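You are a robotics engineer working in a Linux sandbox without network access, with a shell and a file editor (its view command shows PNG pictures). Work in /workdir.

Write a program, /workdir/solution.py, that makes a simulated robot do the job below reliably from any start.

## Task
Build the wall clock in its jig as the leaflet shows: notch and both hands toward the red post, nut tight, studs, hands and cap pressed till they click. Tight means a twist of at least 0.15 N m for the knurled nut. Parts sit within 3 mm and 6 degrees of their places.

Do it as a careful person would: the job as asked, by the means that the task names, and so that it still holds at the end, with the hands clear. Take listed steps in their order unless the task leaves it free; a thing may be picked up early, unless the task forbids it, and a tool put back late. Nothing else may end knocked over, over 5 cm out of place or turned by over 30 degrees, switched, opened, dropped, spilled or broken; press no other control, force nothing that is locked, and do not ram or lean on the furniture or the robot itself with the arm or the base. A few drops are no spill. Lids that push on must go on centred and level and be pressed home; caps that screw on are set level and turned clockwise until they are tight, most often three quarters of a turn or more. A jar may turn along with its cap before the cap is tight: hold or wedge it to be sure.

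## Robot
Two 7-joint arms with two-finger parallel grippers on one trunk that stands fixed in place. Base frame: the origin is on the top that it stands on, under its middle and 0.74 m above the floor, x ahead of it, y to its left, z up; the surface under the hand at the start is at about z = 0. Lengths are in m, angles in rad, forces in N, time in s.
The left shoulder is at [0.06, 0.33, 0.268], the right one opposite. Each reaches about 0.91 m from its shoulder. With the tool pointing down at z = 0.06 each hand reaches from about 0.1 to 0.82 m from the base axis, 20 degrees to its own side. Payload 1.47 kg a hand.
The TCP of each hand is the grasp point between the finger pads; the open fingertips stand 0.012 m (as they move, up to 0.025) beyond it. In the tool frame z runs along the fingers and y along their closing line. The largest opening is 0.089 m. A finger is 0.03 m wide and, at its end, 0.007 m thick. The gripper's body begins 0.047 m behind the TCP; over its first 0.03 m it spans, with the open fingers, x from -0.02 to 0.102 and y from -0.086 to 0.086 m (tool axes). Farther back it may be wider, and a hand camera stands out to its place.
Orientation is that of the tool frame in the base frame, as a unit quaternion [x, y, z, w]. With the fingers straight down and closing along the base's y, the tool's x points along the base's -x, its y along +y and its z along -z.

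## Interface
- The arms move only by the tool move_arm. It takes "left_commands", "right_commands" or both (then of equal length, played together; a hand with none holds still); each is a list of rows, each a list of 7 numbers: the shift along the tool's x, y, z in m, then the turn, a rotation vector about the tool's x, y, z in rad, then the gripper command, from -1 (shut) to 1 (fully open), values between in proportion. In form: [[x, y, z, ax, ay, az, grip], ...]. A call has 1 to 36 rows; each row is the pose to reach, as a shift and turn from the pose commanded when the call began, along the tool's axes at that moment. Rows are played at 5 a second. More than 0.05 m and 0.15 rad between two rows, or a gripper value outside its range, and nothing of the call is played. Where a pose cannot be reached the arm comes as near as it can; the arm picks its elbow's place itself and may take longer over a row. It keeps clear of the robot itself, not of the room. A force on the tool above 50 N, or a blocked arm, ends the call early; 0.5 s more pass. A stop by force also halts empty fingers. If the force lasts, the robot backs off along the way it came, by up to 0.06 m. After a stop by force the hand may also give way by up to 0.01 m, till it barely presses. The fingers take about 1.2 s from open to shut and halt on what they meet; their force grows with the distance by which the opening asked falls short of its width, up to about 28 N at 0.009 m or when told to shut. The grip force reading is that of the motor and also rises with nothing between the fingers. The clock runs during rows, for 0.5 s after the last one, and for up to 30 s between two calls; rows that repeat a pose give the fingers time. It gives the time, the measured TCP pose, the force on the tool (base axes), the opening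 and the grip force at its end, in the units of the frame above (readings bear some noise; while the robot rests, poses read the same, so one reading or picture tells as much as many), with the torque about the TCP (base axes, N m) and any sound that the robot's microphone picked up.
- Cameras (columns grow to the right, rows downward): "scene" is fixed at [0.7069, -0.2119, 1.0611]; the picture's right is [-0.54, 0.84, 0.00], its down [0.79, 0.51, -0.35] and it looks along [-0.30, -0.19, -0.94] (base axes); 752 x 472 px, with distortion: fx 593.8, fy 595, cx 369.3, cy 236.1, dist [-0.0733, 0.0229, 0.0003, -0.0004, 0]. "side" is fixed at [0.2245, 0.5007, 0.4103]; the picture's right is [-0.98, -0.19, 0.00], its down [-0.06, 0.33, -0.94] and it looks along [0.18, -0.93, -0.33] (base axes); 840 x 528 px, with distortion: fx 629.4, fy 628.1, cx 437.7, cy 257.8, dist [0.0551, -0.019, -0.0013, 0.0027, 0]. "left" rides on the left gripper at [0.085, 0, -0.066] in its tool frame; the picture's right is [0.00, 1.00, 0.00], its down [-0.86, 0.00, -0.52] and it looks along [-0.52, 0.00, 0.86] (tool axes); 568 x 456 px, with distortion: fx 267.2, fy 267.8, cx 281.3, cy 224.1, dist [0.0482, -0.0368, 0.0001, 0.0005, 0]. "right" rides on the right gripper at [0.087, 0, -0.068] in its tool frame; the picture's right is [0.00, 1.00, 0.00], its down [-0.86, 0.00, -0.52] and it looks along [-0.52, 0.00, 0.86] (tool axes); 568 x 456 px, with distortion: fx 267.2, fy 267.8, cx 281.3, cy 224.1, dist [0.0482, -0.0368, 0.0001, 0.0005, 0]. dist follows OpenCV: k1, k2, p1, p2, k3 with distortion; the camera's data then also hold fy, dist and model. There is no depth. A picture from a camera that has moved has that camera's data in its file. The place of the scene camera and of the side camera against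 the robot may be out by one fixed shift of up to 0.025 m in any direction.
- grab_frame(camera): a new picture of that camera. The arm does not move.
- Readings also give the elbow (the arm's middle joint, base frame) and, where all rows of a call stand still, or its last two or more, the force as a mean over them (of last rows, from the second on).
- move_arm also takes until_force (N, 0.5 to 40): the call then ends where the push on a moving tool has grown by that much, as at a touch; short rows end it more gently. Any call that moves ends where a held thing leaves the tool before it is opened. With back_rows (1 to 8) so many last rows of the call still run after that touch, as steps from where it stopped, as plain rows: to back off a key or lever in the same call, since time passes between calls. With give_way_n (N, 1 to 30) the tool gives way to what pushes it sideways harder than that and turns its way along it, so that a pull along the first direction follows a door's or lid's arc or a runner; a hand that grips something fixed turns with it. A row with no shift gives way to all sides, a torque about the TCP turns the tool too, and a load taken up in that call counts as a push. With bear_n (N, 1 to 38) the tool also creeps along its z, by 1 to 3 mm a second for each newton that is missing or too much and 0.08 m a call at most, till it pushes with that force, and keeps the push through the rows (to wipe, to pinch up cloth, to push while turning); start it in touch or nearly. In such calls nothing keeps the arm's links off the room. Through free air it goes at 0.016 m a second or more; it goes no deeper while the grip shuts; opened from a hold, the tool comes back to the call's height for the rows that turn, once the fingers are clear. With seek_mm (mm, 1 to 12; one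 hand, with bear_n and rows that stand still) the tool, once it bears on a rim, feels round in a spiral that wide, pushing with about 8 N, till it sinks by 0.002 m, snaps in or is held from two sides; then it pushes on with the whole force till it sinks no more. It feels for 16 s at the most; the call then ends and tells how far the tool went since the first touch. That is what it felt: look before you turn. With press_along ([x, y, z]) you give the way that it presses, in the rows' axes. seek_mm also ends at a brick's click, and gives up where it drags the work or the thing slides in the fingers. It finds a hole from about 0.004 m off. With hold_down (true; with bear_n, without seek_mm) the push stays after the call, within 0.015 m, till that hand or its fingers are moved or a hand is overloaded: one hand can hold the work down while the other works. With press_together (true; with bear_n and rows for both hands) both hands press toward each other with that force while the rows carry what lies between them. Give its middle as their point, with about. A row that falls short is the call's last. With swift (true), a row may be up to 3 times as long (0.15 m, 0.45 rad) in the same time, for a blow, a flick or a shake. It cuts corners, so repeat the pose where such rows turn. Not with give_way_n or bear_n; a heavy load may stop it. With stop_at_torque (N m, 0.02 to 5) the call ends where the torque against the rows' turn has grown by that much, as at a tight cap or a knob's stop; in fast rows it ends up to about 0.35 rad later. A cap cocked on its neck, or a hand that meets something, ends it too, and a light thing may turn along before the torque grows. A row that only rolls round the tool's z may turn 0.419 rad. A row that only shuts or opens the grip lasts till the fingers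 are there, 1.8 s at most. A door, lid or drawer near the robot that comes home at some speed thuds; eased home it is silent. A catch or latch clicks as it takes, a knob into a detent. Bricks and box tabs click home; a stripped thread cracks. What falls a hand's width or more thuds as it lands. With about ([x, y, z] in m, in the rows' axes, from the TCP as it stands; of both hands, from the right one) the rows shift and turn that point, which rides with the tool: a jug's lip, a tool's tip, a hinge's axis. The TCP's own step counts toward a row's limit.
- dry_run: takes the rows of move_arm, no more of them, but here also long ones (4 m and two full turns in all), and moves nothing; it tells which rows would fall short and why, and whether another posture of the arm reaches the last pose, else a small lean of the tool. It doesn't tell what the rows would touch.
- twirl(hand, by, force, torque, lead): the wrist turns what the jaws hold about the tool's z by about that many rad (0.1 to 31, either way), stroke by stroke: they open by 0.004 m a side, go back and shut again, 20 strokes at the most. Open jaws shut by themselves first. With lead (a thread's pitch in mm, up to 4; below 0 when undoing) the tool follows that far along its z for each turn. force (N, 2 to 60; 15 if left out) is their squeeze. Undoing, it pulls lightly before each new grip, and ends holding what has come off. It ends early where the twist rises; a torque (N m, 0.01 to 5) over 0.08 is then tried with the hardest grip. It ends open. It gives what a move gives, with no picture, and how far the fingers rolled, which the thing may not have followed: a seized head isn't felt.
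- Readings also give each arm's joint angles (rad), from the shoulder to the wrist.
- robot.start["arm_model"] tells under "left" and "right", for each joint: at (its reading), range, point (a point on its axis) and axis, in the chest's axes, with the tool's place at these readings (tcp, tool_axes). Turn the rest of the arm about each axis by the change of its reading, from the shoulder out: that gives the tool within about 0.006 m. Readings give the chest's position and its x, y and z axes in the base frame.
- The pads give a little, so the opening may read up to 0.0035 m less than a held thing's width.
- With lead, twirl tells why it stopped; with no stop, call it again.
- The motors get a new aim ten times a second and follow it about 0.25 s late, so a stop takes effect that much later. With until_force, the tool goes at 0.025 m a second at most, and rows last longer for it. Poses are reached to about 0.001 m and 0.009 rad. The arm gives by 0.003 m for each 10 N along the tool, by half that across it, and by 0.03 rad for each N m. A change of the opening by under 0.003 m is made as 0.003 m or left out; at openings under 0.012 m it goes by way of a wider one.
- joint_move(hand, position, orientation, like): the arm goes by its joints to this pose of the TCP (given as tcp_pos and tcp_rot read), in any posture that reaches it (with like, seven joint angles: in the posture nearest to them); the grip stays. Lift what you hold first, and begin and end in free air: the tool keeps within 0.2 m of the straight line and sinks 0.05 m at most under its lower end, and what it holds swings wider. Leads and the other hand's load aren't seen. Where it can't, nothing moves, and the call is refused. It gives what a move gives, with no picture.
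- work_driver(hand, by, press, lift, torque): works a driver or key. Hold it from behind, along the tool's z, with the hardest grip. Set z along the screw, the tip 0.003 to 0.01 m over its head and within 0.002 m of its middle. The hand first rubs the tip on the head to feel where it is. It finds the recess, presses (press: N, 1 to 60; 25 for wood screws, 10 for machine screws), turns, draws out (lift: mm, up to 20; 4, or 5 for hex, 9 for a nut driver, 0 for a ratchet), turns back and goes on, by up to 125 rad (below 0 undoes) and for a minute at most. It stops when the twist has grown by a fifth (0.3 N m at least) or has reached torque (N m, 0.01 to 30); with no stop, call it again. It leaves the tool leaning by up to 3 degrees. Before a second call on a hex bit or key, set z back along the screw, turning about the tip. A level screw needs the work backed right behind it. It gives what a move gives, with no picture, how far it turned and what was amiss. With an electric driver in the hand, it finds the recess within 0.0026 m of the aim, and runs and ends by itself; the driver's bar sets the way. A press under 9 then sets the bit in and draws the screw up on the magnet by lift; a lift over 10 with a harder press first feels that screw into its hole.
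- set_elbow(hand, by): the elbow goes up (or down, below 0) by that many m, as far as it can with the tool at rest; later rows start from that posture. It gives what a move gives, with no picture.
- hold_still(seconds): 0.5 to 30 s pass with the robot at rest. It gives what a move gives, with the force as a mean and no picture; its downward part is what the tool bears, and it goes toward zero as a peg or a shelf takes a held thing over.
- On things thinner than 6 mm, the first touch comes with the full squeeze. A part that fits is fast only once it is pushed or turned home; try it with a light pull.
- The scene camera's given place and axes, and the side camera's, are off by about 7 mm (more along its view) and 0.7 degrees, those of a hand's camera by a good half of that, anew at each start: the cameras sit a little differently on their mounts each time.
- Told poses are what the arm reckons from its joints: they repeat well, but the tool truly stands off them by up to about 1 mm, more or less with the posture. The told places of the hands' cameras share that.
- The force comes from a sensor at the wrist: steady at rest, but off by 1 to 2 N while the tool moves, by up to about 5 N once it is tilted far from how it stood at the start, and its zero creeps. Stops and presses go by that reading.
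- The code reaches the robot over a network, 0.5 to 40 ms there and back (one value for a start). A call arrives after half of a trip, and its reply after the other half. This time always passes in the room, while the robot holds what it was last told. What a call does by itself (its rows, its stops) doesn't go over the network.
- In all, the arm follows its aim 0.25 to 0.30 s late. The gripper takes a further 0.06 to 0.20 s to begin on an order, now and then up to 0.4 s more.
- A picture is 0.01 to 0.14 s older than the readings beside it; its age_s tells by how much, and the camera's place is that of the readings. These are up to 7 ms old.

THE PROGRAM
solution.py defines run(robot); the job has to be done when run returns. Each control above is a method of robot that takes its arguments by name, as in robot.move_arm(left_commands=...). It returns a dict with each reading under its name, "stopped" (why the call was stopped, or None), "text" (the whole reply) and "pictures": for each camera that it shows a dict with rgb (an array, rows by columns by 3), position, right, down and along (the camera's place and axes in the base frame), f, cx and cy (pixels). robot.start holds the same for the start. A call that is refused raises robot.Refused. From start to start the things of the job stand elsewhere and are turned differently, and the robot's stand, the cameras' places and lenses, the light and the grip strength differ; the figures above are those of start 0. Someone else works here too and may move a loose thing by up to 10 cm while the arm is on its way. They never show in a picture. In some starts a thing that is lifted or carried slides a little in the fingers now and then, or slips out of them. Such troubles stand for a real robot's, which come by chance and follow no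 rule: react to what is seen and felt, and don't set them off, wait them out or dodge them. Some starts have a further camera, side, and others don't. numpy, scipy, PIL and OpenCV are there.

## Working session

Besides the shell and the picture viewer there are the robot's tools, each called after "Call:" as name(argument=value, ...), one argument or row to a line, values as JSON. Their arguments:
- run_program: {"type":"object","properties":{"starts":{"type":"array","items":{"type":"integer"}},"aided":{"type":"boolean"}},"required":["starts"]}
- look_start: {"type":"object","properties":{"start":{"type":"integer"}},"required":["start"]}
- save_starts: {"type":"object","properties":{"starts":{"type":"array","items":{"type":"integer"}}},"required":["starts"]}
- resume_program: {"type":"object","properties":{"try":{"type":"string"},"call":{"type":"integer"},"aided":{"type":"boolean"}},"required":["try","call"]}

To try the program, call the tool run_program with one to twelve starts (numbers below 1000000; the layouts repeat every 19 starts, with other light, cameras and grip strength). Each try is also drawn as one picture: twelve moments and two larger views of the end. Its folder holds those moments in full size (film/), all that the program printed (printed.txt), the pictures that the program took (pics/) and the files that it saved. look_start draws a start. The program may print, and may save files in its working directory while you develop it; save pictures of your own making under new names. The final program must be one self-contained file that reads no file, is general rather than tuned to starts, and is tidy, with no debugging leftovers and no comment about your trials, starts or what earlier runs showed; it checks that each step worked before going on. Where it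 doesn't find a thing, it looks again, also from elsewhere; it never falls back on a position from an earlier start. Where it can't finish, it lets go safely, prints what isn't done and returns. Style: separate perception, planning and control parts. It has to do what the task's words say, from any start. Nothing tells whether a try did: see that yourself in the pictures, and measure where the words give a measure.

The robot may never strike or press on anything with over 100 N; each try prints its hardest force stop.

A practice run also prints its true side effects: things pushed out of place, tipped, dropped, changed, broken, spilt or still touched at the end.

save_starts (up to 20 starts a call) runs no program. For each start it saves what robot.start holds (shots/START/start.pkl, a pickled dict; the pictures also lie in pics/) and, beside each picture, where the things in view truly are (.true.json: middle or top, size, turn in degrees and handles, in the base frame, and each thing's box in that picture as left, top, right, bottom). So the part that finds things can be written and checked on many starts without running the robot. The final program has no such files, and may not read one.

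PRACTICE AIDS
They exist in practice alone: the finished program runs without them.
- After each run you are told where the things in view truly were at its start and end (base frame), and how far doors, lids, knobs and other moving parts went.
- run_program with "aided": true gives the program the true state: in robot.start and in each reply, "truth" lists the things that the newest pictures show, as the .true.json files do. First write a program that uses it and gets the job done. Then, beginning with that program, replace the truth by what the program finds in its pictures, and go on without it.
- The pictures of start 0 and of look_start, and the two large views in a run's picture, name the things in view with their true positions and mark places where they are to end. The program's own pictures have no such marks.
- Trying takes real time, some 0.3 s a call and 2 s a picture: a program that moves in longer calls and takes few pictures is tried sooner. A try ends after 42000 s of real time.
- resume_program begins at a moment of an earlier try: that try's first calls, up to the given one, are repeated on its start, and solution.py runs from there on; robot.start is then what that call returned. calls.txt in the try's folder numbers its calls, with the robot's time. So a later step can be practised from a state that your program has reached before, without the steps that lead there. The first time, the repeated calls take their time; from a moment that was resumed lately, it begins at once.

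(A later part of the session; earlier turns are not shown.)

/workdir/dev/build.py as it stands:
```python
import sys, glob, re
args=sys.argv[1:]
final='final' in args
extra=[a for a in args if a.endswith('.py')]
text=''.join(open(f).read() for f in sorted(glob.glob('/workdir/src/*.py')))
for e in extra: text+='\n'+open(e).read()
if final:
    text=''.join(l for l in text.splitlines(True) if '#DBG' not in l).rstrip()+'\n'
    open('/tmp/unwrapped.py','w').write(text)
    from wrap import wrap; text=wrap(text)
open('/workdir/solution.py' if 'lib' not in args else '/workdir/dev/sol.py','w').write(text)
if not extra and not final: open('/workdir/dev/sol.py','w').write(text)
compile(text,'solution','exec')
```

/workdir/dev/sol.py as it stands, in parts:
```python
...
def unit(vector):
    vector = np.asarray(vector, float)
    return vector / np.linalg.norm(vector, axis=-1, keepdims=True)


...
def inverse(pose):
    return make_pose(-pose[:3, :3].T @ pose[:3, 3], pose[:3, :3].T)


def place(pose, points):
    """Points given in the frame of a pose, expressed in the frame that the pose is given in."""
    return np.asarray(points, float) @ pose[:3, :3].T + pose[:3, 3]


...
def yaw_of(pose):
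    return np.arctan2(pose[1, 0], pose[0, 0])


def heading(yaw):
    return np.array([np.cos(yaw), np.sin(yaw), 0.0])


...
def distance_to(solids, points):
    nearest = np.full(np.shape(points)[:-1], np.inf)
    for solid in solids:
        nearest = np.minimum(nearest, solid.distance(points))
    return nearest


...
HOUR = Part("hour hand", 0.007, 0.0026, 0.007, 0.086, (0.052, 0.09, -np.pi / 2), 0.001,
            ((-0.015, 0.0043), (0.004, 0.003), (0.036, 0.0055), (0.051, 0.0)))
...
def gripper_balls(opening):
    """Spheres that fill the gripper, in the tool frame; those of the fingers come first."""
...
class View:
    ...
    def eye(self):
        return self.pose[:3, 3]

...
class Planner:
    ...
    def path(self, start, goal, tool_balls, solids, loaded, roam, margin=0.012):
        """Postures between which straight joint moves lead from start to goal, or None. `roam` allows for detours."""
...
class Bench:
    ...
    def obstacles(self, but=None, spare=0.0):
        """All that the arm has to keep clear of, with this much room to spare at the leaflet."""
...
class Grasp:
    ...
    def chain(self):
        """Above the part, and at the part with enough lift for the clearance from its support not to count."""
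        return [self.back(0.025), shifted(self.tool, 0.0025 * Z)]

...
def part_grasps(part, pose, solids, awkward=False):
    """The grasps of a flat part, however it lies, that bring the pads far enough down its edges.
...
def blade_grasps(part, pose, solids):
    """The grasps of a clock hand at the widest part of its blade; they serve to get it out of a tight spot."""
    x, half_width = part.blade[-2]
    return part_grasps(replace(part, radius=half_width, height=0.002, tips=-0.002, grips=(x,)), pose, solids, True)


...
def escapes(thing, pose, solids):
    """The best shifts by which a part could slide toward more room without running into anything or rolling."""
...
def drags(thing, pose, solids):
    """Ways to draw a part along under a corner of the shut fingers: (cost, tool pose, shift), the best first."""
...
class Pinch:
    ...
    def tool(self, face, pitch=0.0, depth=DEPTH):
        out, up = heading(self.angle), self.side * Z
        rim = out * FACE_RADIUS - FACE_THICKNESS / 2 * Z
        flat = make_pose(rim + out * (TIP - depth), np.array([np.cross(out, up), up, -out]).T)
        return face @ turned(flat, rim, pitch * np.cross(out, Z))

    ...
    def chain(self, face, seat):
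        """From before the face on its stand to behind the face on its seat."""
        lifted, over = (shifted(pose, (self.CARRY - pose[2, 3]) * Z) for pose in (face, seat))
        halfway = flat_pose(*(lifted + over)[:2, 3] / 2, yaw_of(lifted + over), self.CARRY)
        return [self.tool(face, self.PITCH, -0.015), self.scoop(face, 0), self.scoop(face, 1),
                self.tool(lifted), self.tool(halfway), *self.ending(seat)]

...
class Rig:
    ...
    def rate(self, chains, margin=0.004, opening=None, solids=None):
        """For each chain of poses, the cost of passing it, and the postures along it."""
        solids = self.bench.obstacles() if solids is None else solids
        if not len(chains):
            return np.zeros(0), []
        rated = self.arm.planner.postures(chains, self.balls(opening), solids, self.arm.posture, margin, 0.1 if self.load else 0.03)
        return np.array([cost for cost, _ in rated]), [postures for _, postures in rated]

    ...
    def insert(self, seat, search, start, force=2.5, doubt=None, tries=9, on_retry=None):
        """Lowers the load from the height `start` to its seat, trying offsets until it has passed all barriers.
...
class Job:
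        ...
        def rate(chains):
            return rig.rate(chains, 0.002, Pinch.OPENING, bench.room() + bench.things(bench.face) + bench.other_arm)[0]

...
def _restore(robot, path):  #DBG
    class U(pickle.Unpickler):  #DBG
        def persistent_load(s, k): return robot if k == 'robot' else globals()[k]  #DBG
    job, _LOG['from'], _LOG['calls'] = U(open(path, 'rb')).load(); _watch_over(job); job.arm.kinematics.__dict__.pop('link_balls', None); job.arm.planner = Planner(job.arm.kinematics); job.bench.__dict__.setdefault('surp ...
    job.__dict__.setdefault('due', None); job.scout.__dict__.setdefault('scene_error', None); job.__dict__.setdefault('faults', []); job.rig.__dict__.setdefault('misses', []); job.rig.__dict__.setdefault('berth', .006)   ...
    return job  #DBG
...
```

```bash
cd /workdir && cat src/45_rig.py; cat src/60_debug.py; cat dev/e39.py
```

```text
class Rig:
    """The working arm with its camera and its load, moving among the things on the bench."""

    SIGHTING_OFFSETS = [(-0.05, 0, 0), (-0.03, 0.04, 0), (-0.03, -0.04, 0), (0, 0.045, 0), (0, -0.045, 0), (0, 0, -0.01)]

    def __init__(self, arm, bench):
        self.arm, self.bench = arm, bench
        self.mount = np.eye(4)
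        self.load = None
        self.dropped = None  # what has slipped out, and where
        self.snaps_at_take = 0
        self.misses = []  # the grasps in which the fingers have failed to get a thing
        self.berth = 0.006  # the room that the hand leaves when it comes up to a part from the side

    @property
    def load_pose(self):
        return self.arm.pose @ self.load.held

    @property
    def has_taken(self):
        """Whether the last grasp has lifted its thing, even if that has since slipped out."""
        return self.load is not None or self.dropped is not None

    def balls(self, opening=None):
        balls = gripper_balls(self.arm.opening if opening is None else opening)
        return balls if self.load is None else np.r_[balls, self.load.balls()]

    def rate(self, chains, margin=0.004, opening=None, solids=None):
        """For each chain of poses, the cost of passing it, and the postures along it."""
        solids = self.bench.obstacles() if solids is None else solids
        if not len(chains):
            return np.zeros(0), []
        rated = self.arm.planner.postures(chains, self.balls(opening), solids, self.arm.posture, margin, 0.1 if self.load else 0.03)
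        return np.array([cost for cost, _ in rated]), [postures for _, postures in rated]

    def travel(self, posture, pose, roam):
        """Goes through free air to a pose, in this posture, and tells whether it got there."""
        arm = self.arm
        for _ in range(2):
            route = arm.planner.path(arm.posture, posture, self.balls(), self.bench.obstacles(), bool(self.load), roam)
            if route is None:
                log('no path', roam)  #DBG
                return False
            arrived = arm.follow(route, pose)
            self.check_load()
            if arm.reply["stopped"]:
                self.bench.surprises.append(Ball(arm.pose[:3, 3] + 0.05 * unit((pose - arm.pose)[:3, 3]), 0.03))
                raise Trouble("the arm ran into something")
            if arrived:
                return True
        return False

    def go(self, chains, margin=0.004, bias=0.0, opening=None, solids=None, roam=True):
        """Goes to the start of the best chain of poses that the arm can pass, and tells which it is, or None.

        It makes a detour only if it can't get to any of the best in a plain way."""
        costs, postures = self.rate(chains, margin, opening, solids)
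        best = list(np.argsort(costs + bias)[:min(4, np.isfinite(costs).sum())])
        for roaming, index in list(itertools.product(sorted({False, roam}), best)):
            if index in best and self.travel(postures[index][0], chains[index][0], roaming):
                if len(chains[index]) == 1 or self.arm.can_pass(chains[index][1:]):
                    return index
                best.remove(index)
        log('NO WAY', len(chains), np.isfinite(costs).sum())  #DBG
        return None

    def reach(self, chains, place_name, **options):
        index = self.go(chains, **options)
        if index is None:
            raise Trouble(f"the arm found no way to {place_name}")
        return index

    def withdraw(self, target, stride):
        """Goes straight to a pose in free air, even if the report of a lost load cuts the move short."""
        if not self.arm.move(target, stride) and self.arm.lost_load:
            self.arm.move(target, stride)

    def rise(self, height):
        """Lifts the tool, past the face's rim, until the fingertips stand at least at this height."""
        missing, sidestep = height - lowest_corner(self.arm.aim), self.bench.way_out(self.arm.aim, self.balls())
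        if missing > 0.002:
            if sidestep.any():
                log('SIDESTEP', mm(sidestep))  #DBG
                self.arm.shift(sidestep, until_force=5)
            self.withdraw(shifted(self.arm.aim, missing * Z), 0.02)

    # Looking

    def view(self):
        self.arm.wait(0.5)
        view = View(self.arm.picture(), self.mount, self.arm.pose, self.arm.opening)
        _snap(self, _caller())  #DBG
        return view

    def arm_solids(self):
        """The whole arm as it stands, for the pictures of a fixed camera."""
        centres, radii = self.arm.kinematics.balls(self.arm.posture, gripper_balls(self.arm.opening)[-23:])
        return self.arm.planner.own_base + self.bench.other_arm + [Ball(*ball) for ball in zip(centres[0], radii)]

    def screens(self, but=None):
        """What may hide a thing from the hand camera."""
        return self.bench.room()[1:4] + self.bench.things(but) + self.bench.other_arm + self.arm.planner.own_base

    def look_at(self, target, distance, azimuths=ALL_ROUND, elevations=(1.3,)):
        """A view of a target from one of these directions, earlier elevations preferred, or None."""
        screens = [solid for solid in self.screens() if solid.distance(target) > 0.0045]
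        for farther, lower in ((0.0, 0.0), (0.05, 0.2), (0.1, 0.2)):
            options = [(viewpoint(target, distance + farther, azimuth, elevation - lower), 0.4 * rank)
                       for rank, elevation in enumerate(elevations) for azimuth in azimuths]
            options = [option for option in options if not hidden(screens, place(option[0], CAMERA_PLACE), target[None], 0.004)[0]]
            if self.go([[pose] for pose, _ in options], 0.008, np.array([bias for _, bias in options])) is not None:
                return self.view()
        return None

    def look_twice(self, target, distance, elevations):
        """Views of a target from two sides, as far as the arm gets there."""
        first = self.look_at(target, distance, ALL_ROUND, elevations)
        if first is None:
            return []
        second = self.look_at(target, distance, other_sides(first, target), elevations)
        return [first] if second is None else [first, second]

    # Taking and setting down

    def sighting_ways(self, grasp, solids):
        """Straight ways to above a grasp from where its part looks different; the last comes from above."""
        balls = gripper_balls(grasp.width + grasp.gap)
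        ways = [[grasp.back(0.025 + 0.03 * share) @ make_pose(share * np.array(offset)) for share in (1, 0.8, 0.6, 0.4, 0.2)]
                for offset in self.SIGHTING_OFFSETS]
        rooms = [min((distance_to(solids, place(tool, balls[:, :3])) - balls[:, 3]).min() for tool in way) for way in ways]
        return [way for way, room in zip(ways[:-1], rooms) if room > self.berth] + ways[-1:]

    def approach(self, grasps, but, margin, bias=0.0):
        """Brings the open hand over the best of the grasps. Gives its index and two views of the part, or None."""
        solids = self.bench.obstacles(but)
        costs = np.array([grasp.cost + 3 * sum(map(grasp.likeness, self.misses)) for grasp in grasps]) + bias
        for opening in {grasp.width + grasp.gap for grasp in grasps}:
            group = [index for index, grasp in enumerate(grasps) if grasp.width + grasp.gap == opening]
            costs[group] += self.rate([grasps[index].chain() for index in group], margin, opening, solids)[0]
        for index in np.argsort(costs)[:min(3, np.isfinite(costs).sum())]:
            grasp = grasps[index]
            self.arm.set_opening(grasp.width + grasp.gap)
            chains = [way + grasp.chain() for way in self.sighting_ways(grasp, solids)]
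            log('sighting ways', len(chains))  #DBG
            if self.go(chains, margin, 0.3 * np.arange(len(chains)), grasp.width + grasp.gap, solids) is not None:
                aside = self.view()
                if not self.arm.move(grasp.back(0.025), until_force=6):
                    self.misses.append(grasp)
                    self.berth += 0.005
                    raise Trouble("the hand met something on its way to a part")
                return index, [aside, self.view()]
        return None

    def take(self, grasp, thing, pose, squeeze=0.0):
        """Lowers the hand into a grasp, shuts it to the opening `squeeze` and lifts the thing that lies at the pose."""
        arm, way, surface = self.arm, grasp.way, grasp.spare is not None
        self.misses.append(grasp)
        arm.settle(grasp.back(0.015), -0.005 * way, 0.0004)
        short = 0.015
        for _ in range(2):
            touched = arm.touch((short + 0.005 * surface) * way, 2.5 if surface else 4, 0.002)
            short = (grasp.tool[:3, 3] - arm.pose[:3, 3]) @ way
            if short < 0.0025:
                break
        log('  take: touched', touched, 'short', mm(short))  #DBG
        if short > 0.0025:
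            arm.move(grasp.back(0.04))
            raise Trouble(f"the fingers met something above the {thing.name}")
        if surface and (grasp.spare or not touched):
            arm.shift(-(grasp.spare if touched else 0.005) * way)
        for _ in range(3):
            arm.set_opening(squeeze)
            if not arm.reply["stopped"]:
                break
            arm.set_opening(grasp.width + grasp.gap)
        arm.wait(0.5)
        origin, caught = arm.pose, -0.0035 < arm.opening - grasp.width < 0.0025
        if caught:
            arm.lost_load = False
            self.misses.pop()
            self.load, self.snaps_at_take = Load(thing, squared(inverse(origin) @ pose), arm.opening, origin), arm.snaps
            log('  held', mm((inverse(origin) @ pose)[:3, 3]), mm(arm.opening))  #DBG
        else:
            arm.set_opening(grasp.width + grasp.gap)
        self.withdraw(grasp.back(0.035), 0.012)
        if not caught:
            raise Trouble(f"the fingers missed the {thing.name}")
        self.check_load()

    def check_load(self, look=False):
        """Raises Trouble if what the hand held has left it, or has turned in it.

        The opening tells little about the soft rubber washer, so that is looked for, on any doubt or on request."""
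        arm, load = self.arm, self.load
        if load is None or not (look or arm.lost_load or arm.opening < load.width - 0.0017):
            return
        if not look:
            arm.wait(1.5)
        if load.thing is RUBBER and shows_rubber(self.view(), self.load_pose):
            arm.lost_load, load.width = False, arm.opening
            return
        arm.lost_load = False
        if arm.opening > arm.asked_opening + 0.003:
            load.width = arm.opening
            raise Trouble(f"the {load.thing.name} turned in the fingers")
        self.dropped, self.load = (load.thing, self.load_pose[:3, 3]), None
        raise Trouble(f"the {load.thing.name} slipped out of the fingers")

    def release(self, gap=0.008):
        width, self.load = self.load.width, None
        self.arm.set_opening(width + gap)
        self.arm.lost_load = False

    def set_down(self, tools, solids=None, bias=0.0):
        """Puts the load down with the tool at the best of these poses, and tells where it then lies."""
        chains = [[tool @ make_pose(-0.04 * Z), shifted(tool, 0.006 * Z)] for tool in tools]
        tool = tools[self.reach(chains, "a place to set its load down", margin=0.0, bias=bias, solids=solids)]
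        self.arm.move(shifted(tool, 0.008 * Z), until_force=5)
        self.arm.touch(-0.011 * Z, 2.5)
        self.check_load()
        pose = self.load_pose
        self.release()
        self.arm.move(self.arm.aim @ make_pose(-0.04 * Z))
        return pose

    def topple(self, part, pose):
        """Tips a flat part that stands on its rim over onto its underside, with the shut fingers."""
        top = pose[:3, 3] + 0.4 * part.radius * Z
        ways = [[fingers_at(top + behind * pose[:3, 2], yaw_of(pose) + turn) for behind in (0.023, 0.001)] for turn in (0, np.pi)]
        self.arm.set_opening(0)
        start, end = ways[self.reach([[shifted(way[0], 0.04 * Z), *way] for way in ways], f"the {part.name}", margin=0.001)]
        self.arm.move(start, until_force=4)
        self.arm.move(end, stride=0.002, until_force=4)
        self.arm.shift(0.04 * Z)

    def drag(self, thing, pose, but=None):
        """Draws a part that the fingers cannot get round toward the open, and tells how it should then lie."""
        arm, solids = self.arm, self.bench.obstacles(but)
        ways, self.misses = drags(thing, pose, solids + arm.planner.no_hand_zone), []
        chains = [[shifted(tool, step) for step in (0.02 * Z, 0.002 * Z, shift + 0.002 * Z, shift + 0.02 * Z)] for _, tool, shift in ways]
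        arm.set_opening(0)
        _, tool, shift = ways[self.reach(chains, f"the {thing.name}", margin=0.0, bias=[way[0] for way in ways], solids=solids)]
        log('DRAG', thing.name, len(ways), mm(shift @ self.bench.jig[:3, :3]), 'lean', np.degrees(np.arccos(-tool[2, 2])))  #DBG
        arm.settle(shifted(tool, 0.01 * Z), 0.005 * Z, 0.0005)
        if arm.touch(-0.016 * Z, 2.5):
            arm.play([arm.aim] * 8 + arm.line(shifted(arm.aim, shift), 0.003), **arm.bearing_down(2.5))
        arm.shift(0.02 * Z, until_force=8)
        return shifted(pose, shift)

    def let_go(self):
        """The last resort: lowers the load onto whatever lies below it and opens the fingers there."""
        self.arm.touch(-lowest_corner(self.arm.aim) * Z, stride=0.005)
        self.release()
        self.arm.move(self.arm.aim @ make_pose(-0.04 * Z))

    # Fitting

    def insert(self, seat, search, start, force=2.5, doubt=None, tries=9, on_retry=None):
        """Lowers the load from the height `start` to its seat, trying offsets until it has passed all barriers.

        With `doubt` the tool feels round for the hole, unless the load is through by that much already.
        `on_retry` is called, if given, whenever the load has been lifted again."""
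        arm, offset = self.arm, np.zeros(3)
        for _ in range(tries):
            above = seat @ flat_pose(*offset, start - seat[2, 3])
            arm.settle(above @ inverse(self.load.held), 0.004 * Z, about=self.load.held[:3, 3])
            self.check_load()
            landed = inverse(seat) @ self.load_pose
            for _ in range(3):
                touched = arm.touch((seat[2, 3] - 0.002 - self.load_pose[2, 3]) * Z, force)
                height = self.load_pose[2, 3]
                near_seat = search.is_through(height) and height < seat[2, 3] + 0.008
                if not touched or search.explains(height) or near_seat:
                    break
            log('  insert', self.load.thing.name, 'offset', mm(landed[:2, 3]), round(np.degrees(yaw_of(landed)), 2), 'stop', mm(height), touched)  #DBG
            if doubt and not search.is_through(height + doubt):
                arm.seek()
                log('  seek', mm((inverse(seat) @ self.load_pose)[:2, 3]), mm(self.load_pose[2, 3]))  #DBG
            self.check_load()
            if search.is_through(self.load_pose[2, 3]) and np.linalg.norm((self.load_pose - seat)[:2, 3]) < 0.0065:
                return
            if 'peek' in _LOG: _LOG['peek']('stopped')  #DBG
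            offset = search.stopped((*landed[:2, 3], yaw_of(landed)), height)
            arm.shift((start - self.load_pose[2, 3]) * Z, stride=0.005)
            if on_retry:
                on_retry()
        raise Trouble(f"the {self.load.thing.name} did not go on")

    def press_home(self, tools, opening, point, share, on_touch):
        """Presses with the fingertips, which touch at each of these tool poses.

        The push acts on the line that lies by `share` of the way from the tool's axis to the point.
        `on_touch` is called, if given, before it begins. Tells whether the fingers met anything."""
        arm, snaps = self.arm, self.arm.snaps
        arm.set_opening(opening)
        nearest = min(tools, key=lambda tool: np.linalg.norm(turn_of(inverse(tool) @ arm.aim)))
        step = inverse(nearest) @ arm.aim
        if np.linalg.norm(step[:2, 3]) > 0.005 or np.linalg.norm(turn_of(step)) > 0.3:
            chains = [[shifted(tool, 0.035 * Z), shifted(tool, 0.016 * Z)] for tool in tools]
            nearest = tools[self.reach(chains, "a part that is to be pressed", margin=0.001)]
        arm.settle(shifted(nearest, 0.014 * Z), 0.005 * Z, 0.0004)
        unloaded = arm.wrench
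        for _ in range(2):
            touched = arm.touch((nearest[2, 3] - 0.004 - arm.aim[2, 3]) * Z, 2.5)
            if not touched or arm.pose[2, 3] < nearest[2, 3] + 0.003:
                break
        log('  press from', mm(arm.pose[:3, 3] - nearest[:3, 3]), touched)  #DBG
        if touched:
            if on_touch and arm.snaps == snaps:
                on_touch()
            arm.press(unloaded, 0.006, share * place(inverse(nearest), point)[1])
        arm.move(shifted(nearest, 0.03 * Z))
        return touched or arm.snaps > snaps
def _caller():  #DBG
    return next(f.name for f in traceback.extract_stack()[::-1] if f.name not in ('_caller', 'view', 'look_at', 'look_twice'))  #DBG
def _snap(rig, name):  #DBG
    a = rig.arm; r = a.grabbed; cam = next(iter(r['pictures'])); _LOG['truth'] = r.get('truth')  #DBG
    ld = rig.load  #DBG
    pickle.dump({'pic': dict(r['pictures'][cam]), 'tool': a.pose if cam == a.side else None, 'tool_': a.pose, 'w': a.opening, 'truth': r.get('truth'), 'q': a.posture, 'mount': rig.mount if cam == a.side else np.eye(4), 'jig': rig.bench.jig, 'shaft': rig.bench.shaft, 'load': ld and (ld.thing.name, ld.held)}, open('%04d_%s.pkl' % (_LOG['calls'], name), 'wb'))  #DBG
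_NAMES = {'hanger': ('steel hanger', (.021, 0, .001)), 'rubber washer': ('rubber washer', (0, 0, .0015)), 'brass washer': ('brass washer', (0, 0, .001)), 'nut': ('knurled nut', (0, 0, .0045)), 'hour hand': ('short hour hand', (.018, 0, .0035)), 'minute hand': ('long minute hand', (.028, 0, .0035)), 'cap': ('white cap', (0, 0, .0055)), 'stud': ('hour stud', (0, 0, .002)), 'face': ('poured clock face', (0, 0, -.003)), 'clock face': ('poured clock face', (0, 0, .003))}  #DBG
def _tell(rig, thing, pose):  #DBG
    name, off = _NAMES[getattr(thing, 'name', thing)]; c = place(pose, off)  #DBG
    ts = [t for t in _LOG.get('truth') or [] if t['name'] == name]  #DBG
    if not ts: return log('    TRUTH', name, 'not shown') if _LOG.get('truth') is not None else None  #DBG
    t = min(ts, key=lambda t: np.linalg.norm(t['centre'] - c)); d = np.array(t['centre']) - c  #DBG
    log('    TRUTH', name, 'minus expected: tool', mm(d @ rig.arm.pose[:3, :3]).round(1), 'jig', mm(d @ rig.bench.jig[:3, :3]).round(1), 'yaw', round(np.degrees(wrap(np.radians(t['yaw'] + 90) - yaw_of(pose)))), 'tilt', t['tilt'], round(np.degrees(np.arccos(np.clip(pose[2, 2], -1, 1)))), t['foot_top_z'])  #DBG
def _watch_over(job):  #DBG
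    def hook(a):  #DBG
        if a is not job.arm: return  #DBG
        c, r = a.kinematics.balls(a.posture, np.zeros((0, 4))); b = job.bench; s = b.room() + b.things()  #DBG
        g = np.array([x.distance(c[0]) - r for x in s]); i, j = np.unravel_index(g.argmin(), g.shape)  #DBG
        if g.min() < 0.004: log('LINK CLOSE', mm(g.min()), 'solid', i, 'ball', j, a.posture)  #DBG
    def peek(name):  #DBG
        job.arm.picture('scene' if job.rig.load and job.rig.load.thing is FACE else None); _snap(job.rig, name)  #DBG
        if job.rig.load: _tell(job.rig, job.rig.load.thing, job.rig.load_pose)  #DBG
    _LOG['hook'] = hook; _LOG['peek'] = peek  #DBG
def _save(job, number, name):  #DBG
    log('STEP', number, name)  #DBG
    names = {id(v): k for k, v in globals().items() if isinstance(v, (Part, Body)) or (isinstance(v, type) and v.__module__ == Job.__module__)}  #DBG
    names[id(job.robot)] = 'robot'  #DBG
    class P(pickle.Pickler):  #DBG
        def persistent_id(s, o): return names.get(id(o))  #DBG
    if job.arm is None: return  #DBG
    reply = job.arm.reply; job.arm.grabbed = None; job.arm.reply = {k: v for k, v in reply.items() if k != 'pictures'}  #DBG
    with open('state_%02d.pk' % number, 'wb') as f: P(f).dump((job, number, _LOG['calls']))  #DBG
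def _restore(robot, path):  #DBG
    class U(pickle.Unpickler):  #DBG
        def persistent_load(s, k): return robot if k == 'robot' else globals()[k]  #DBG
    job, _LOG['from'], _LOG['calls'] = U(open(path, 'rb')).load(); _watch_over(job); job.arm.kinematics.__dict__.pop('link_balls', None); job.arm.planner = Planner(job.arm.kinematics); job.bench.__dict__.setdefault('surprises', [])  #DBG
    job.__dict__.setdefault('due', None); job.scout.__dict__.setdefault('scene_error', None); job.__dict__.setdefault('faults', []); job.rig.__dict__.setdefault('misses', []); job.rig.__dict__.setdefault('berth', .006)  #DBG
    return job  #DBG
def run(robot):  #DBG
    _watch(6000)  #DBG
    try:  #DBG
        job = _restore(robot, RESUME) if 'RESUME' in globals() else Job(robot)  #DBG
        for shortfall in job.build(): print('Not done:', shortfall); log('NOT DONE', shortfall)  #DBG
        log('END'); job.arm.picture('scene'); _snap(job.rig, 'end')  #DBG
    except BaseException: log(traceback.format_exc()); print('EXC')  #DBG
RESUME='/workdir/runs/065_start266/state_05.pk'
def run(robot):
    _watch(3000)
    try:
        job=_restore(robot,RESUME); rig,arm,b=job.rig,job.arm,job.bench
        arm.wait(.5); arm.aim=arm.pose; arm.grip=arm.grip_for(.014); _LOG['calls']=306
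        job.pinch=Pinch(np.radians(195),-1); job.on_stand=b.face; b.seat_face()
        _LOG['to']=6
        for s in job.build(): log('NOT DONE',s)
    except BaseException: log(traceback.format_exc()); print('EXC')
```

```bash
cd /workdir && ls runs/067_start272 | awk -F_ '$1+0>=770 && $1+0<=980' | tr '\n' ' '; ls runs/067_start272/state*; cat dev/pk.py
```

```text
0777_recover.pkl 0780_recover.pkl 0782_survey.pkl 0785_survey.pkl 0788_survey.pkl 0791_survey.pkl 0793_survey.pkl 0796_survey.pkl 0799_survey.pkl 0802_survey.pkl 0804_survey.pkl 0807_survey.pkl 0810_survey.pkl 0813_enter_part.pkl 0816_enter_part.pkl 0818_survey.pkl 0821_survey.pkl 0825_survey.pkl 0829_survey.pkl 0833_survey.pkl 0837_survey.pkl 0841_survey.pkl 0845_survey.pkl 0849_survey.pkl 0854_survey.pkl 0856_survey.pkl 0860_survey.pkl 0863_survey.pkl 0867_survey.pkl 0870_survey.pkl 0874_survey.pkl 0878_survey.pkl 0881_survey.pkl 0884_survey.pkl 0889_survey.pkl 0894_survey.pkl 0898_enter_part.pkl 0901_enter_part.pkl 0903_survey.pkl 0906_survey.pkl 0910_survey.pkl 0915_survey.pkl 0919_survey.pkl 0923_survey.pkl 0926_survey.pkl 0930_survey.pkl 0933_survey.pkl 0937_survey.pkl 0941_survey.pkl 0945_enter_part.pkl 0948_enter_part.pkl 0954_survey.pkl 0957_survey.pkl 0960_survey.pkl 0963_survey.pkl 0967_survey.pkl 0971_enter_part.pkl 0975_enter_part.pkl runs/067_start272/state_01.pk
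runs/067_start272/state_02.pk
runs/067_start272/state_03.pk
runs/067_start272/state_04.pk
runs/067_start272/state_05.pk
runs/067_start272/state_06.pk
runs/067_start272/state_07.pk
runs/067_start272/state_08.pk
runs/067_start272/state_09.pk
runs/067_start272/state_10.pk
runs/067_start272/state_11.pk
runs/067_start272/state_12.pk
runs/067_start272/state_13.pk
import sys, pickle, cv2, numpy as np
# pk.py out cols scale [crop=x0,y0,x1,y1] files.pkl
a=sys.argv[1:]; out,cols,sc=a[0],int(a[1]),float(a[2]); a=a[3:]; crop=None
if a[0].startswith('crop='): crop=[int(x) for x in a[0][5:].split(',')]; a=a[1:]
ims=[]
for f in a:
    im=pickle.load(open(f,'rb'))['pic']['rgb'][:,:,::-1].copy() if f.endswith('pkl') else cv2.imread(f)
    if crop: im=im[crop[1]:crop[3],crop[0]:crop[2]]
    im=(255*(im/255.)**0.75).astype(np.uint8)
    im=cv2.resize(im,None,fx=sc,fy=sc,interpolation=cv2.INTER_CUBIC if sc>1 else cv2.INTER_AREA)
    cv2.putText(im,f.split('/')[-1][:-4],(2,12),0,0.45,(0,255,0),1); ims.append(im)
h=max(i.shape[0] for i in ims); w=max(i.shape[1] for i in ims)
ims=[cv2.copyMakeBorder(i,0,h-i.shape[0],0,w-i.shape[1],cv2.BORDER_CONSTANT) for i in ims]
while len(ims)%cols: ims.append(np.zeros_like(ims[0]))
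cv2.imwrite('/workdir/view/'+out+'.png',np.vstack([np.hstack(ims[i:i+cols]) for i in range(0,len(ims),cols)]))
```

```bash
cd /workdir && R=runs/067_start272; python3 dev/pk.py a 3 0.9 $R/0777_recover.pkl $R/0810_survey.pkl $R/0816_enter_part.pkl $R/0945_enter_part.pkl $R/0948_enter_part.pkl $R/0975_enter_part.pkl
```

```text
(no output)
```

View /workdir/view/a.png

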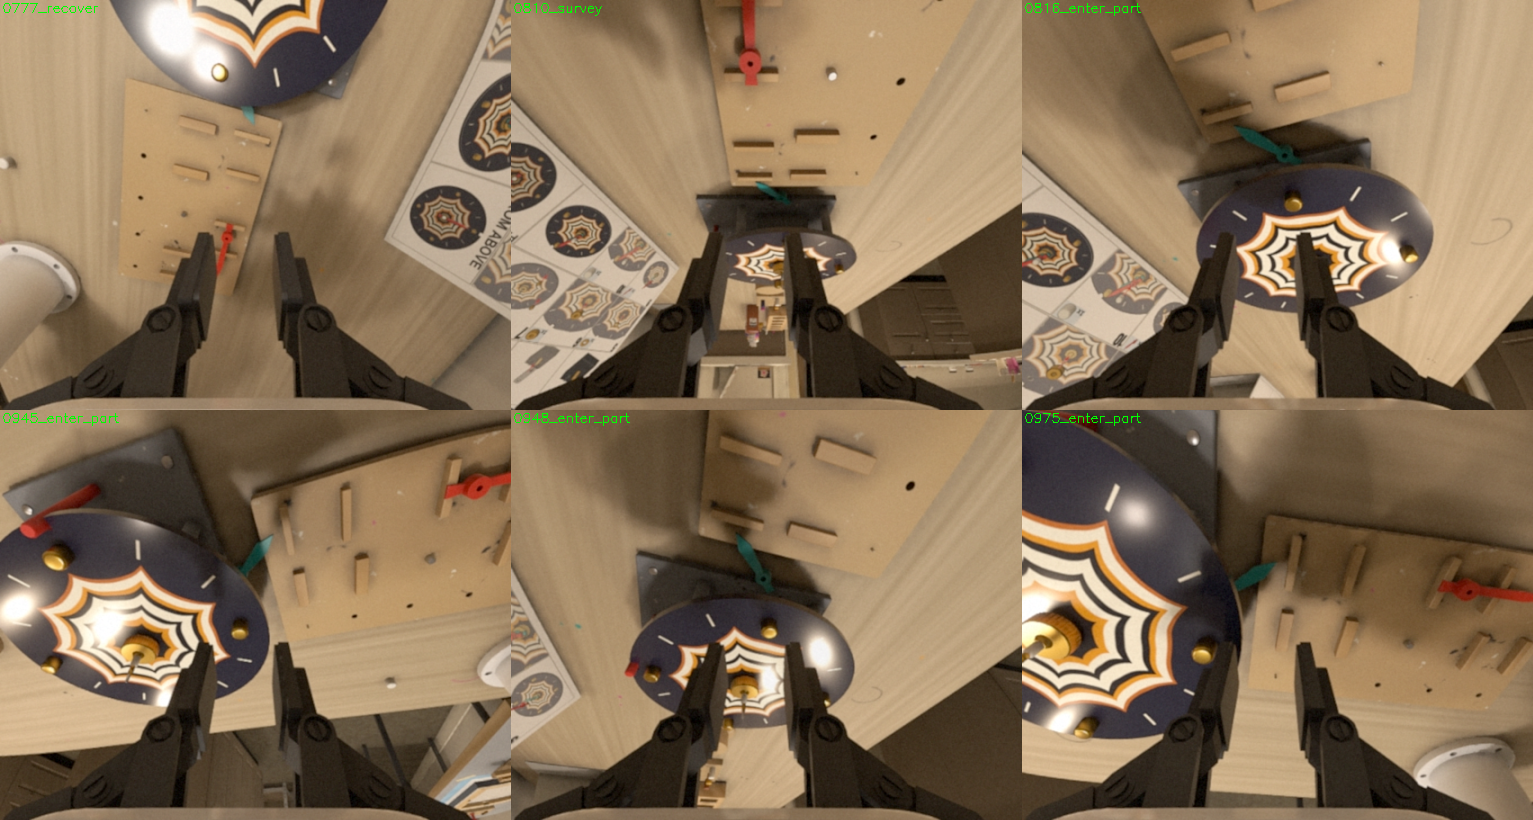

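```bash
cd /workdir && python3 dev/build.py lib && ls dev/t9*.py && sed -n 1,30p dev/t98.py; cat src/30_planning.py
```

```text
dev/t9.py
dev/t90.py
dev/t91.py
dev/t92.py
dev/t93.py
dev/t94.py
dev/t95.py
dev/t96.py
dev/t97.py
dev/t98.py
import sys, glob, pickle, re, os, numpy as np
sys.path.insert(0,'dev')
import sol; from sol import *
sol.log=lambda *a:None
class R: pass
np.set_printoptions(precision=1,suppress=True,linewidth=200)
rows=[]
for f in sorted(glob.glob('runs/05[569]_*/*heldface.pkl')+glob.glob('runs/065*/*heldface.pkl')):
    run=os.path.dirname(f); st=run+'/state_06.pk'
    job=sol._restore(R(),st if os.path.exists(st) else st.replace('06.pk','05.pk')); b=job.bench; m=job.scout.scene_mount
    d=pickle.load(open(f,'rb')); v=View(d['pic'],m); exp=d['tool_']@d['load'][1]@make_pose(FACE_THICKNESS*Z)
    c,r=job.arm.kinematics.balls(d['q'],gripper_balls(d['w'])[-23:]); S=[Ball(*x) for x in zip(c[0],r)]
    row=[int(run[-3:]),np.degrees(np.arcsin(unit(v.eye-exp[:3,3])[2]))]
    for sp in ((.005,.005,1e-6,1e-6,1e-6,.05),(.002,.002,.0015,.01,.01,.05)):
        face,sup=fit_face([v],exp,S,sp,6); s=inverse(exp)@face; row+=[*s[:2,3]*1e3,np.degrees(yaw_of(s))]
    rows.append(row+[s[2,3]*1e3,sup])
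rows=np.array(rows); rows=rows[np.argsort(rows[:,1])]
print(rows[np.hypot(rows[:,2],rows[:,3])>1.5])
for lo,hi in ((0,35),(35,55),(55,90)):
    k=(rows[:,1]>lo)&(rows[:,1]<=hi); np.set_printoptions(precision=2); print(k.sum(),rows[k,2:].mean(0),rows[k,2:].std(0))
# ======================================================================================================================
# Planning
# ======================================================================================================================

class Kinematics:
    """Forward and inverse kinematics of one arm, for many postures at a time."""

    def __init__(self, start, side):
        model = start["arm_model"][side]
        chest = make_pose(start["chest position"], np.array(start["chest axes"], float).T)
        self.reference = np.array(model["at"], float)
        self.limits = np.array(model["range"], float)
        self.points = place(chest, model["point"])
        self.axes = unit(np.array(model["axis"], float) @ chest[:3, :3].T)
        self.shoulder = self.points[0]
        self.tool = chest @ make_pose(model["tcp"], Rotation.from_matrix(np.array(model["tool_axes"]).T).as_matrix())
        self.cross = np.cross(self.axes[:, None], -np.eye(3))

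    @cached_property
    def link_balls(self):
        """Spheres that fill the links: each one's joint, its centre in the reference posture and its radius."""
        shoulder, elbow, wrist = self.points[[0, 3, 5]]
        upper_arm, forearm = self.points[2] - shoulder, self.axes[4] * ((elbow - wrist) @ self.axes[4])
        beside_shoulder, beside_wrist = self.axes[[1, 5]] * np.sign(self.axes[0, 2])  # the arms are mirror images
        return [*[(1, shoulder + 0.085 * beside_shoulder + share * upper_arm, 0.052) for share in (0.0, 0.21, 0.43)],
                *[(2, shoulder + share * upper_arm, 0.075) for share in (0.4, 0.7)],
                (3, elbow, 0.105), (3, wrist + 0.85 * forearm, 0.075), (4, wrist + 0.6 * forearm, 0.06),
                (4, wrist + 0.44 * forearm - 0.025 * beside_wrist, 0.052),
                *[(4, wrist + share * forearm - 0.058 * beside_wrist, 0.042) for share in (0.3, 0.15)],
                *[(5, wrist + share * beside_wrist, 0.048) for share in (-0.045, 0.0, 0.04)],
                (5, (wrist + place(self.tool, -0.2 * Z)) / 2 + 0.02 * beside_wrist, 0.04)]

    def links(self, postures):
        """How each link has moved away from the reference posture: (n, 7, 4, 4)."""
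        angles = (np.atleast_2d(postures) - self.reference)[..., None, None]
        steps = np.tile(np.eye(4), (len(angles), 7, 1, 1))
        steps[..., :3, :3] += np.sin(angles) * self.cross + (1 - np.cos(angles)) * (self.cross @ self.cross)
        steps[..., :3, 3] = self.points - np.einsum("njab,jb->nja", steps[..., :3, :3], self.points)
        for joint in range(1, 7):
            steps[:, joint] = steps[:, joint - 1] @ steps[:, joint]
        return steps

    def forward(self, postures):
        return self.links(postures)[:, 6] @ self.tool

    def balls(self, postures, tool_balls):
        """Centres (n, m, 3) and radii (m) of the spheres that fill the arm's links and then the tool."""
        links = self.links(postures)
        tools = links[:, 6] @ self.tool
        on_links = np.stack([links[:, j, :3, :3] @ point + links[:, j, :3, 3] for j, point, _ in self.link_balls], 1)
        on_tool = np.einsum("nab,mb->nma", tools[:, :3, :3], tool_balls[:, :3]) + tools[:, None, :3, 3]
        return np.concatenate([on_links, on_tool], 1), np.r_[[r for _, _, r in self.link_balls], tool_balls[:, 3]]

    def jacobian(self, links, tips):
        """How the joints move and turn the tool's tip; turns count as the way of a point 0.25 m out."""
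        axes = np.einsum("njab,jb->nja", links[..., :3, :3], self.axes)
        points = np.einsum("njab,jb->nja", links[..., :3, :3], self.points) + links[..., :3, 3]
        return np.concatenate([np.cross(axes, tips[:, None] - points), 0.25 * axes], 2).transpose(0, 2, 1)

    def compliance(self, posture):
        """The matrix that tells how far the TCP shifts and turns under a force and a torque."""
        scale = np.repeat([1, 4], 3)[:, None]
        jacobian = self.jacobian(self.links(posture), self.forward(posture)[:, :3, 3])[0] * scale
        return 1.35e-3 * jacobian @ jacobian.T + np.diag(np.repeat([2.2e-4, 0.03], 3))

    def solve(self, targets, seeds, steps=45, settle=0.12):
        """Postures for the target poses, from one seed each, and whether they reach them."""
        postures = np.array(seeds, float)
        low, high = self.limits.T
        for step in range(steps):
            links = self.links(postures)
            tools = links[:, 6] @ self.tool
            error = np.c_[targets[:, :3, 3] - tools[:, :3, 3],
                          0.25 * turn_of(targets[:, :3, :3] @ tools[:, :3, :3].transpose(0, 2, 1))]
            jacobian = self.jacobian(links, tools[:, :3, 3])
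            wish = np.maximum(low + 0.45 - postures, 0) - np.maximum(postures - high + 0.45, 0)
            wish[:, 2] -= settle * (postures[:, 2] - seeds[:, 2])
            wish *= step < steps - 8
            rest = error - np.einsum("nij,nj->ni", jacobian, wish)
            weights = np.linalg.solve(jacobian @ jacobian.transpose(0, 2, 1) + 2e-4 * np.eye(6), rest[..., None])
            change = wish + (jacobian.transpose(0, 2, 1) @ weights)[..., 0]
            change /= np.maximum(1, np.abs(change).max(1, keepdims=True) / 0.4)
            postures = np.clip(postures + change, low + 0.08, high - 0.08)
        return postures, np.linalg.norm(error, axis=1) < 5e-4

    def seeds(self, target):
        """Elbow-up postures that face the target, with the wrist set in various ways."""
        wrist = place(target, (0, 0, -0.25)) - self.shoulder
        facing = np.arctan2(wrist[1], wrist[0]) * np.sign(self.axes[0, 2])
        wrists = [(0.0, 1.2)] if target[2, 2] < -0.8 else [(0.0, 1.2), (0.0, -0.6), (1.5, 1.2), (-1.5, 1.2)]
        shapes = [(0.0, 0.1, swivel, 2.0, roll, pitch) for swivel in (0.0, -0.7, 0.7) for roll, pitch in wrists]
        if np.hypot(*wrist[:2]) < 0.3:  # close in, the hand hangs under the forearm
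            shapes += [(-side * 1.2 * swivel, -0.4, side * swivel, 2.7, -side * (3.1 - swivel), -0.7)
                       for side in (-1, 1) for swivel in (0.4, 0.8)]
        return np.array([(facing + shape[0], *shape[1:], spin) for shape in shapes for spin in (-2.0, 0.0, 2.0)])


class Planner:
    """Finds postures and joint paths that keep the arm, the gripper and its load clear of the room."""

    LINK_MARGIN = 0.012

    def __init__(self, kinematics):
        self.kinematics = kinematics
        shoulder = kinematics.shoulder
        self.own_base = [Column(shoulder, 0.068, 0, 0.17), Ball(shoulder, 0.105)]
        self.no_hand_zone = [Column(shoulder, 0.072, 0, 0.17), Column(shoulder, 0.089, 0.05, 0.17), Ball(shoulder, 0.137)]

    def gaps(self, postures, tool_balls, solids):
        """In each posture, the gap between each sphere and the solids, and last the least gap to the arm's own base."""
        centres, radii = self.kinematics.balls(postures, tool_balls)
        hand = len(self.kinematics.link_balls)
        wrist = hand - 6
        radii[:hand] += self.LINK_MARGIN
        own = np.c_[distance_to(self.own_base, centres[:, wrist:hand]), distance_to(self.no_hand_zone, centres[:, hand:])]
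        return np.c_[distance_to(solids, centres) - radii, (own - radii[wrist:]).min(1)]

    def strain(self, postures):
        """How awkward postures are: elbow swung out, joints near their limits, arm stretched."""
        low, high = self.kinematics.limits.T
        room = np.minimum(postures - low, high - postures)
        return (0.6 * postures[:, 2] ** 2 + 12 * (np.maximum(0.45 - room, 0) ** 2).sum(1)
                + 6 * np.maximum(0.75 - postures[:, 3], 0) ** 2)

    def postures(self, chains, tool_balls, solids, near, margin=0.0, travel_cost=0.03):
        """For each chain of poses that the arm is to pass in one sweep: (cost, postures), or (inf, None)."""
        chains = np.array(chains)
        seeds = [self.kinematics.seeds(chain[0]) for chain in chains]
        owner = np.repeat(np.arange(len(chains)), [len(group) for group in seeds])
        postures, cost, found = np.concatenate(seeds), np.zeros(len(owner)), []
        for stage in range(chains.shape[1]):
            before = postures
            postures, good = self.kinematics.solve(chains[owner, stage], before, steps=20 if stage else 45)
            if stage:
                good &= np.abs(postures - before).max(1) < 1.0
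            if good.any():
                good[good] = self.gaps(postures[good], tool_balls, solids).min(1) > margin
            found = [earlier[good] for earlier in found + [postures]]
            owner, postures = owner[good], postures[good]
            cost = np.maximum(cost[good], self.strain(postures))
            if not len(owner):
                return [(np.inf, None)] * len(chains)
        cost += travel_cost * np.abs(found[0] - near).sum(1)
        best = [(np.inf, None)] * len(chains)
        for index in np.argsort(-cost):
            best[owner[index]] = (cost[index], [stage[index] for stage in found])
        return best

    def path(self, start, goal, tool_balls, solids, loaded, roam, margin=0.012):
        """Postures between which straight joint moves lead from start to goal, or None. `roam` allows for detours."""
        ceiling = max(self.kinematics.forward([start, goal])[:, 2, 3].max() + 0.1, 0.55)
        gaps = self.gaps(np.array([start, goal]), tool_balls, solids) - 0.001
        at_start, at_goal = np.minimum(gaps, np.maximum(gaps.min(1, keepdims=True), 0))
        on_links = np.arange(gaps.shape[1]) < len(self.kinematics.link_balls)
        margins = np.where(on_links, np.clip(gaps.min(0), 0, margin), margin)

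        def free(first, last):
            line = np.linspace(first, last, int(np.abs(last - first).max() / 0.035) + 2)
            needed = np.minimum(margins, np.minimum(at_start + 0.02 * np.abs(line - start).max(1, keepdims=True),
                                                    at_goal + 0.02 * np.abs(line - goal).max(1, keepdims=True)))
            return (self.kinematics.forward(line[::3])[:, 2, 3].max() < ceiling
                    and bool(np.all(self.gaps(line, tool_balls, solids) > needed)))

        route = self.low_path(start, goal, free) if loaded else None
        if route is not None:
            return route
        if free(start, goal):
            return [start, goal]
        for rise in (0.04, 0.1, 0.18, 0.28):
            ends = np.array([start, goal])
            above, reached = self.kinematics.solve(make_pose(rise * Z) @ self.kinematics.forward(ends), ends)
            route = [start, *above[reached], goal]
            if all(free(*leg) for leg in zip(route, route[1:])):
                return self.shorten(route, free)
        return self.explore(start, goal, free) if roam else None

    def low_path(self, start, goal, free):
        """A route on which the TCP goes nearly straight and no higher than it must, as suits carrying, or None."""
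        line = np.linspace(start, goal, int(np.abs(goal - start)[:6].max() / 0.5) + 4)
        tools = self.kinematics.forward(line)
        first, last = tools[[0, -1], :3, 3]
        for height in max(first[2], last[2]) + np.array([0.0, 0.025, 0.05, 0.09]):
            def low_and_free(*leg):
                points = self.kinematics.forward(np.linspace(*leg, 7))[:, :3, 3]
                bulge = np.linalg.norm((points - np.linspace(points[0], points[-1], 7))[:, :2], axis=1).max()
                return points[:, 2].max() < height + 0.025 and bulge < 0.06 and free(*leg)

            shares = np.linspace(0, 1, len(line) - 2)[:, None]
            tools[1:-1, :3, 3] = (first + shares * (last - first)) * (1, 1, 0) + height * Z
            postures, reached = self.kinematics.solve(tools[1:-1], line[1:-1])
            route = [start, *postures[reached], goal]
            if all(np.abs(leg[1] - leg[0])[:6].max() < 1.2 and low_and_free(*leg) for leg in zip(route, route[1:])):
                return self.shorten(route, low_and_free)
        return None

    def explore(self, start, goal, free):
        """Grows a random tree from either end until the two meet."""
        random = np.random.default_rng(0)
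        low, high = self.kinematics.limits.T
        low = np.maximum(low + 0.1, np.minimum(start, goal) - 0.9)
        high = np.minimum(high - 0.1, np.maximum(start, goal) + 0.9)
        trees = [[[start]], [[goal]]]
        for attempt in range(700):
            mine, other = trees[attempt % 2], trees[1 - attempt % 2]
            aim = random.uniform(low, high)
            branch = min(mine, key=lambda route: np.linalg.norm(route[-1] - aim))
            node = branch[-1] + (aim - branch[-1]) * min(1, random.uniform(0.2, 1.0) / np.linalg.norm(aim - branch[-1]))
            if not free(branch[-1], node):
                continue
            mine.append(branch + [node])
            partner = min(other, key=lambda route: np.linalg.norm(route[-1] - node))
            if free(node, partner[-1]):
                route = mine[-1] + partner[::-1]
                return self.shorten(route[::-1] if attempt % 2 else route, free)
        return None

    @staticmethod
    def shorten(route, free):
        short, index = [route[0]], 0
        while index < len(route) - 1:
            index = next(ahead for ahead in range(len(route) - 1, index, -1)
                         if ahead == index + 1 or free(route[index], route[ahead]))
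            short.append(route[index])
        return short
```

```bash
cd /workdir && cat > dev/t99.py <<'E'
import sys, glob, pickle, re, os, numpy as np, time
sys.path.insert(0,'dev')
import sol; from sol import *
sol.log=lambda *a:None
class R: pass
np.set_printoptions(precision=1,suppress=True,linewidth=200)
job=sol._restore(R(),'runs/067_start272/state_13.pk'); b=job.bench; rig=job.rig
del b.waiting[HOUR]
print('board in jig', place(inverse(b.jig), b.board[:3,3])*1e3, np.degrees(yaw_of(inverse(b.jig)@b.board)))
n=unit(np.array([-0.06,-0.085,-0.994]))
for frame in ('base','jig'):
    nn = n if frame=='base' else b.jig[:3,:3]@n
    x=b.jig[:3,:3]@heading(np.radians(-49)); x=unit(x-nn*(x@nn))
    pose=np.eye(4); pose[:3,:3]=np.c_[x,np.cross(nn,x),nn]; pose[:3,3]=place(b.jig,(.0036,-.0774,.0136))
    print(frame,'tip',place(inverse(b.jig)@pose,[(.051,0,0),(.036,0,0),(-.015,0,0)])*1e3)
    S=b.obstacles(HOUR)
    for name,g in (('hub',part_grasps(HOUR,pose,S,True)),('blade',blade_grasps(HOUR,pose,S))):
        print(name,len(g))
        for k in g:
            c=rig.rate([k.chain()],-0.001,k.width+k.gap,S)[0]
            bl=gripper_balls(k.width+k.gap)
            print('  ',round(k.cost,2),'lean',round(np.degrees(np.arccos(-k.tool[2,2]))),'zdir',k.tool[:3,2]@b.jig[:3,:3],k.gap,c,[round(1e3*(distance_to(S,place(t,bl[:,:3]))-bl[:,3]).min(),1) for t in k.chain()])
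    print('escapes',np.array(escapes(HOUR,pose,S))@b.jig[:3,:3]*1e3 if escapes(HOUR,pose,S) else None)
    print('drags',len(drags(HOUR,pose,S)))
E
python3 dev/t99.py
```

```text
board in jig [ -15.1 -230.1    0. ] 0.3212942017627668
base tip [[  37.1 -115.6   18.1]
 [  27.3 -104.3   16.8]
 [  -6.3  -66.2   12.3]]
hub 0
blade 0
escapes [[ 57.9 -15.6   0. ]
 [ 59.5  -8.    0. ]
 [-29.   -7.7   0. ]
 [ 29.   -7.8   0. ]
 [ 29.7  -4.    0. ]
 [-29.8  -3.9   0. ]
 [-59.5  -7.7   0. ]
 [-27.7 -11.4   0. ]
 [ 27.7 -11.5   0. ]
 [ 30.   -0.1   0. ]]
drags 0
jig tip [[  37.1 -115.8   14.9]
 [  27.3 -104.5   14.5]
 [  -6.3  -66.1   13.2]]
hub 0
blade 0
escapes [[ 57.9 -15.6   0. ]
 [ 59.5  -8.    0. ]
 [-29.   -7.7   0. ]
 [ 29.   -7.8   0. ]
 [ 29.7  -4.    0. ]
 [-29.8  -3.9   0. ]
 [-59.5  -7.7   0. ]
 [-27.7 -11.4   0. ]
 [ 27.7 -11.5   0. ]
 [ 30.   -0.1   0. ]]
drags 0
```

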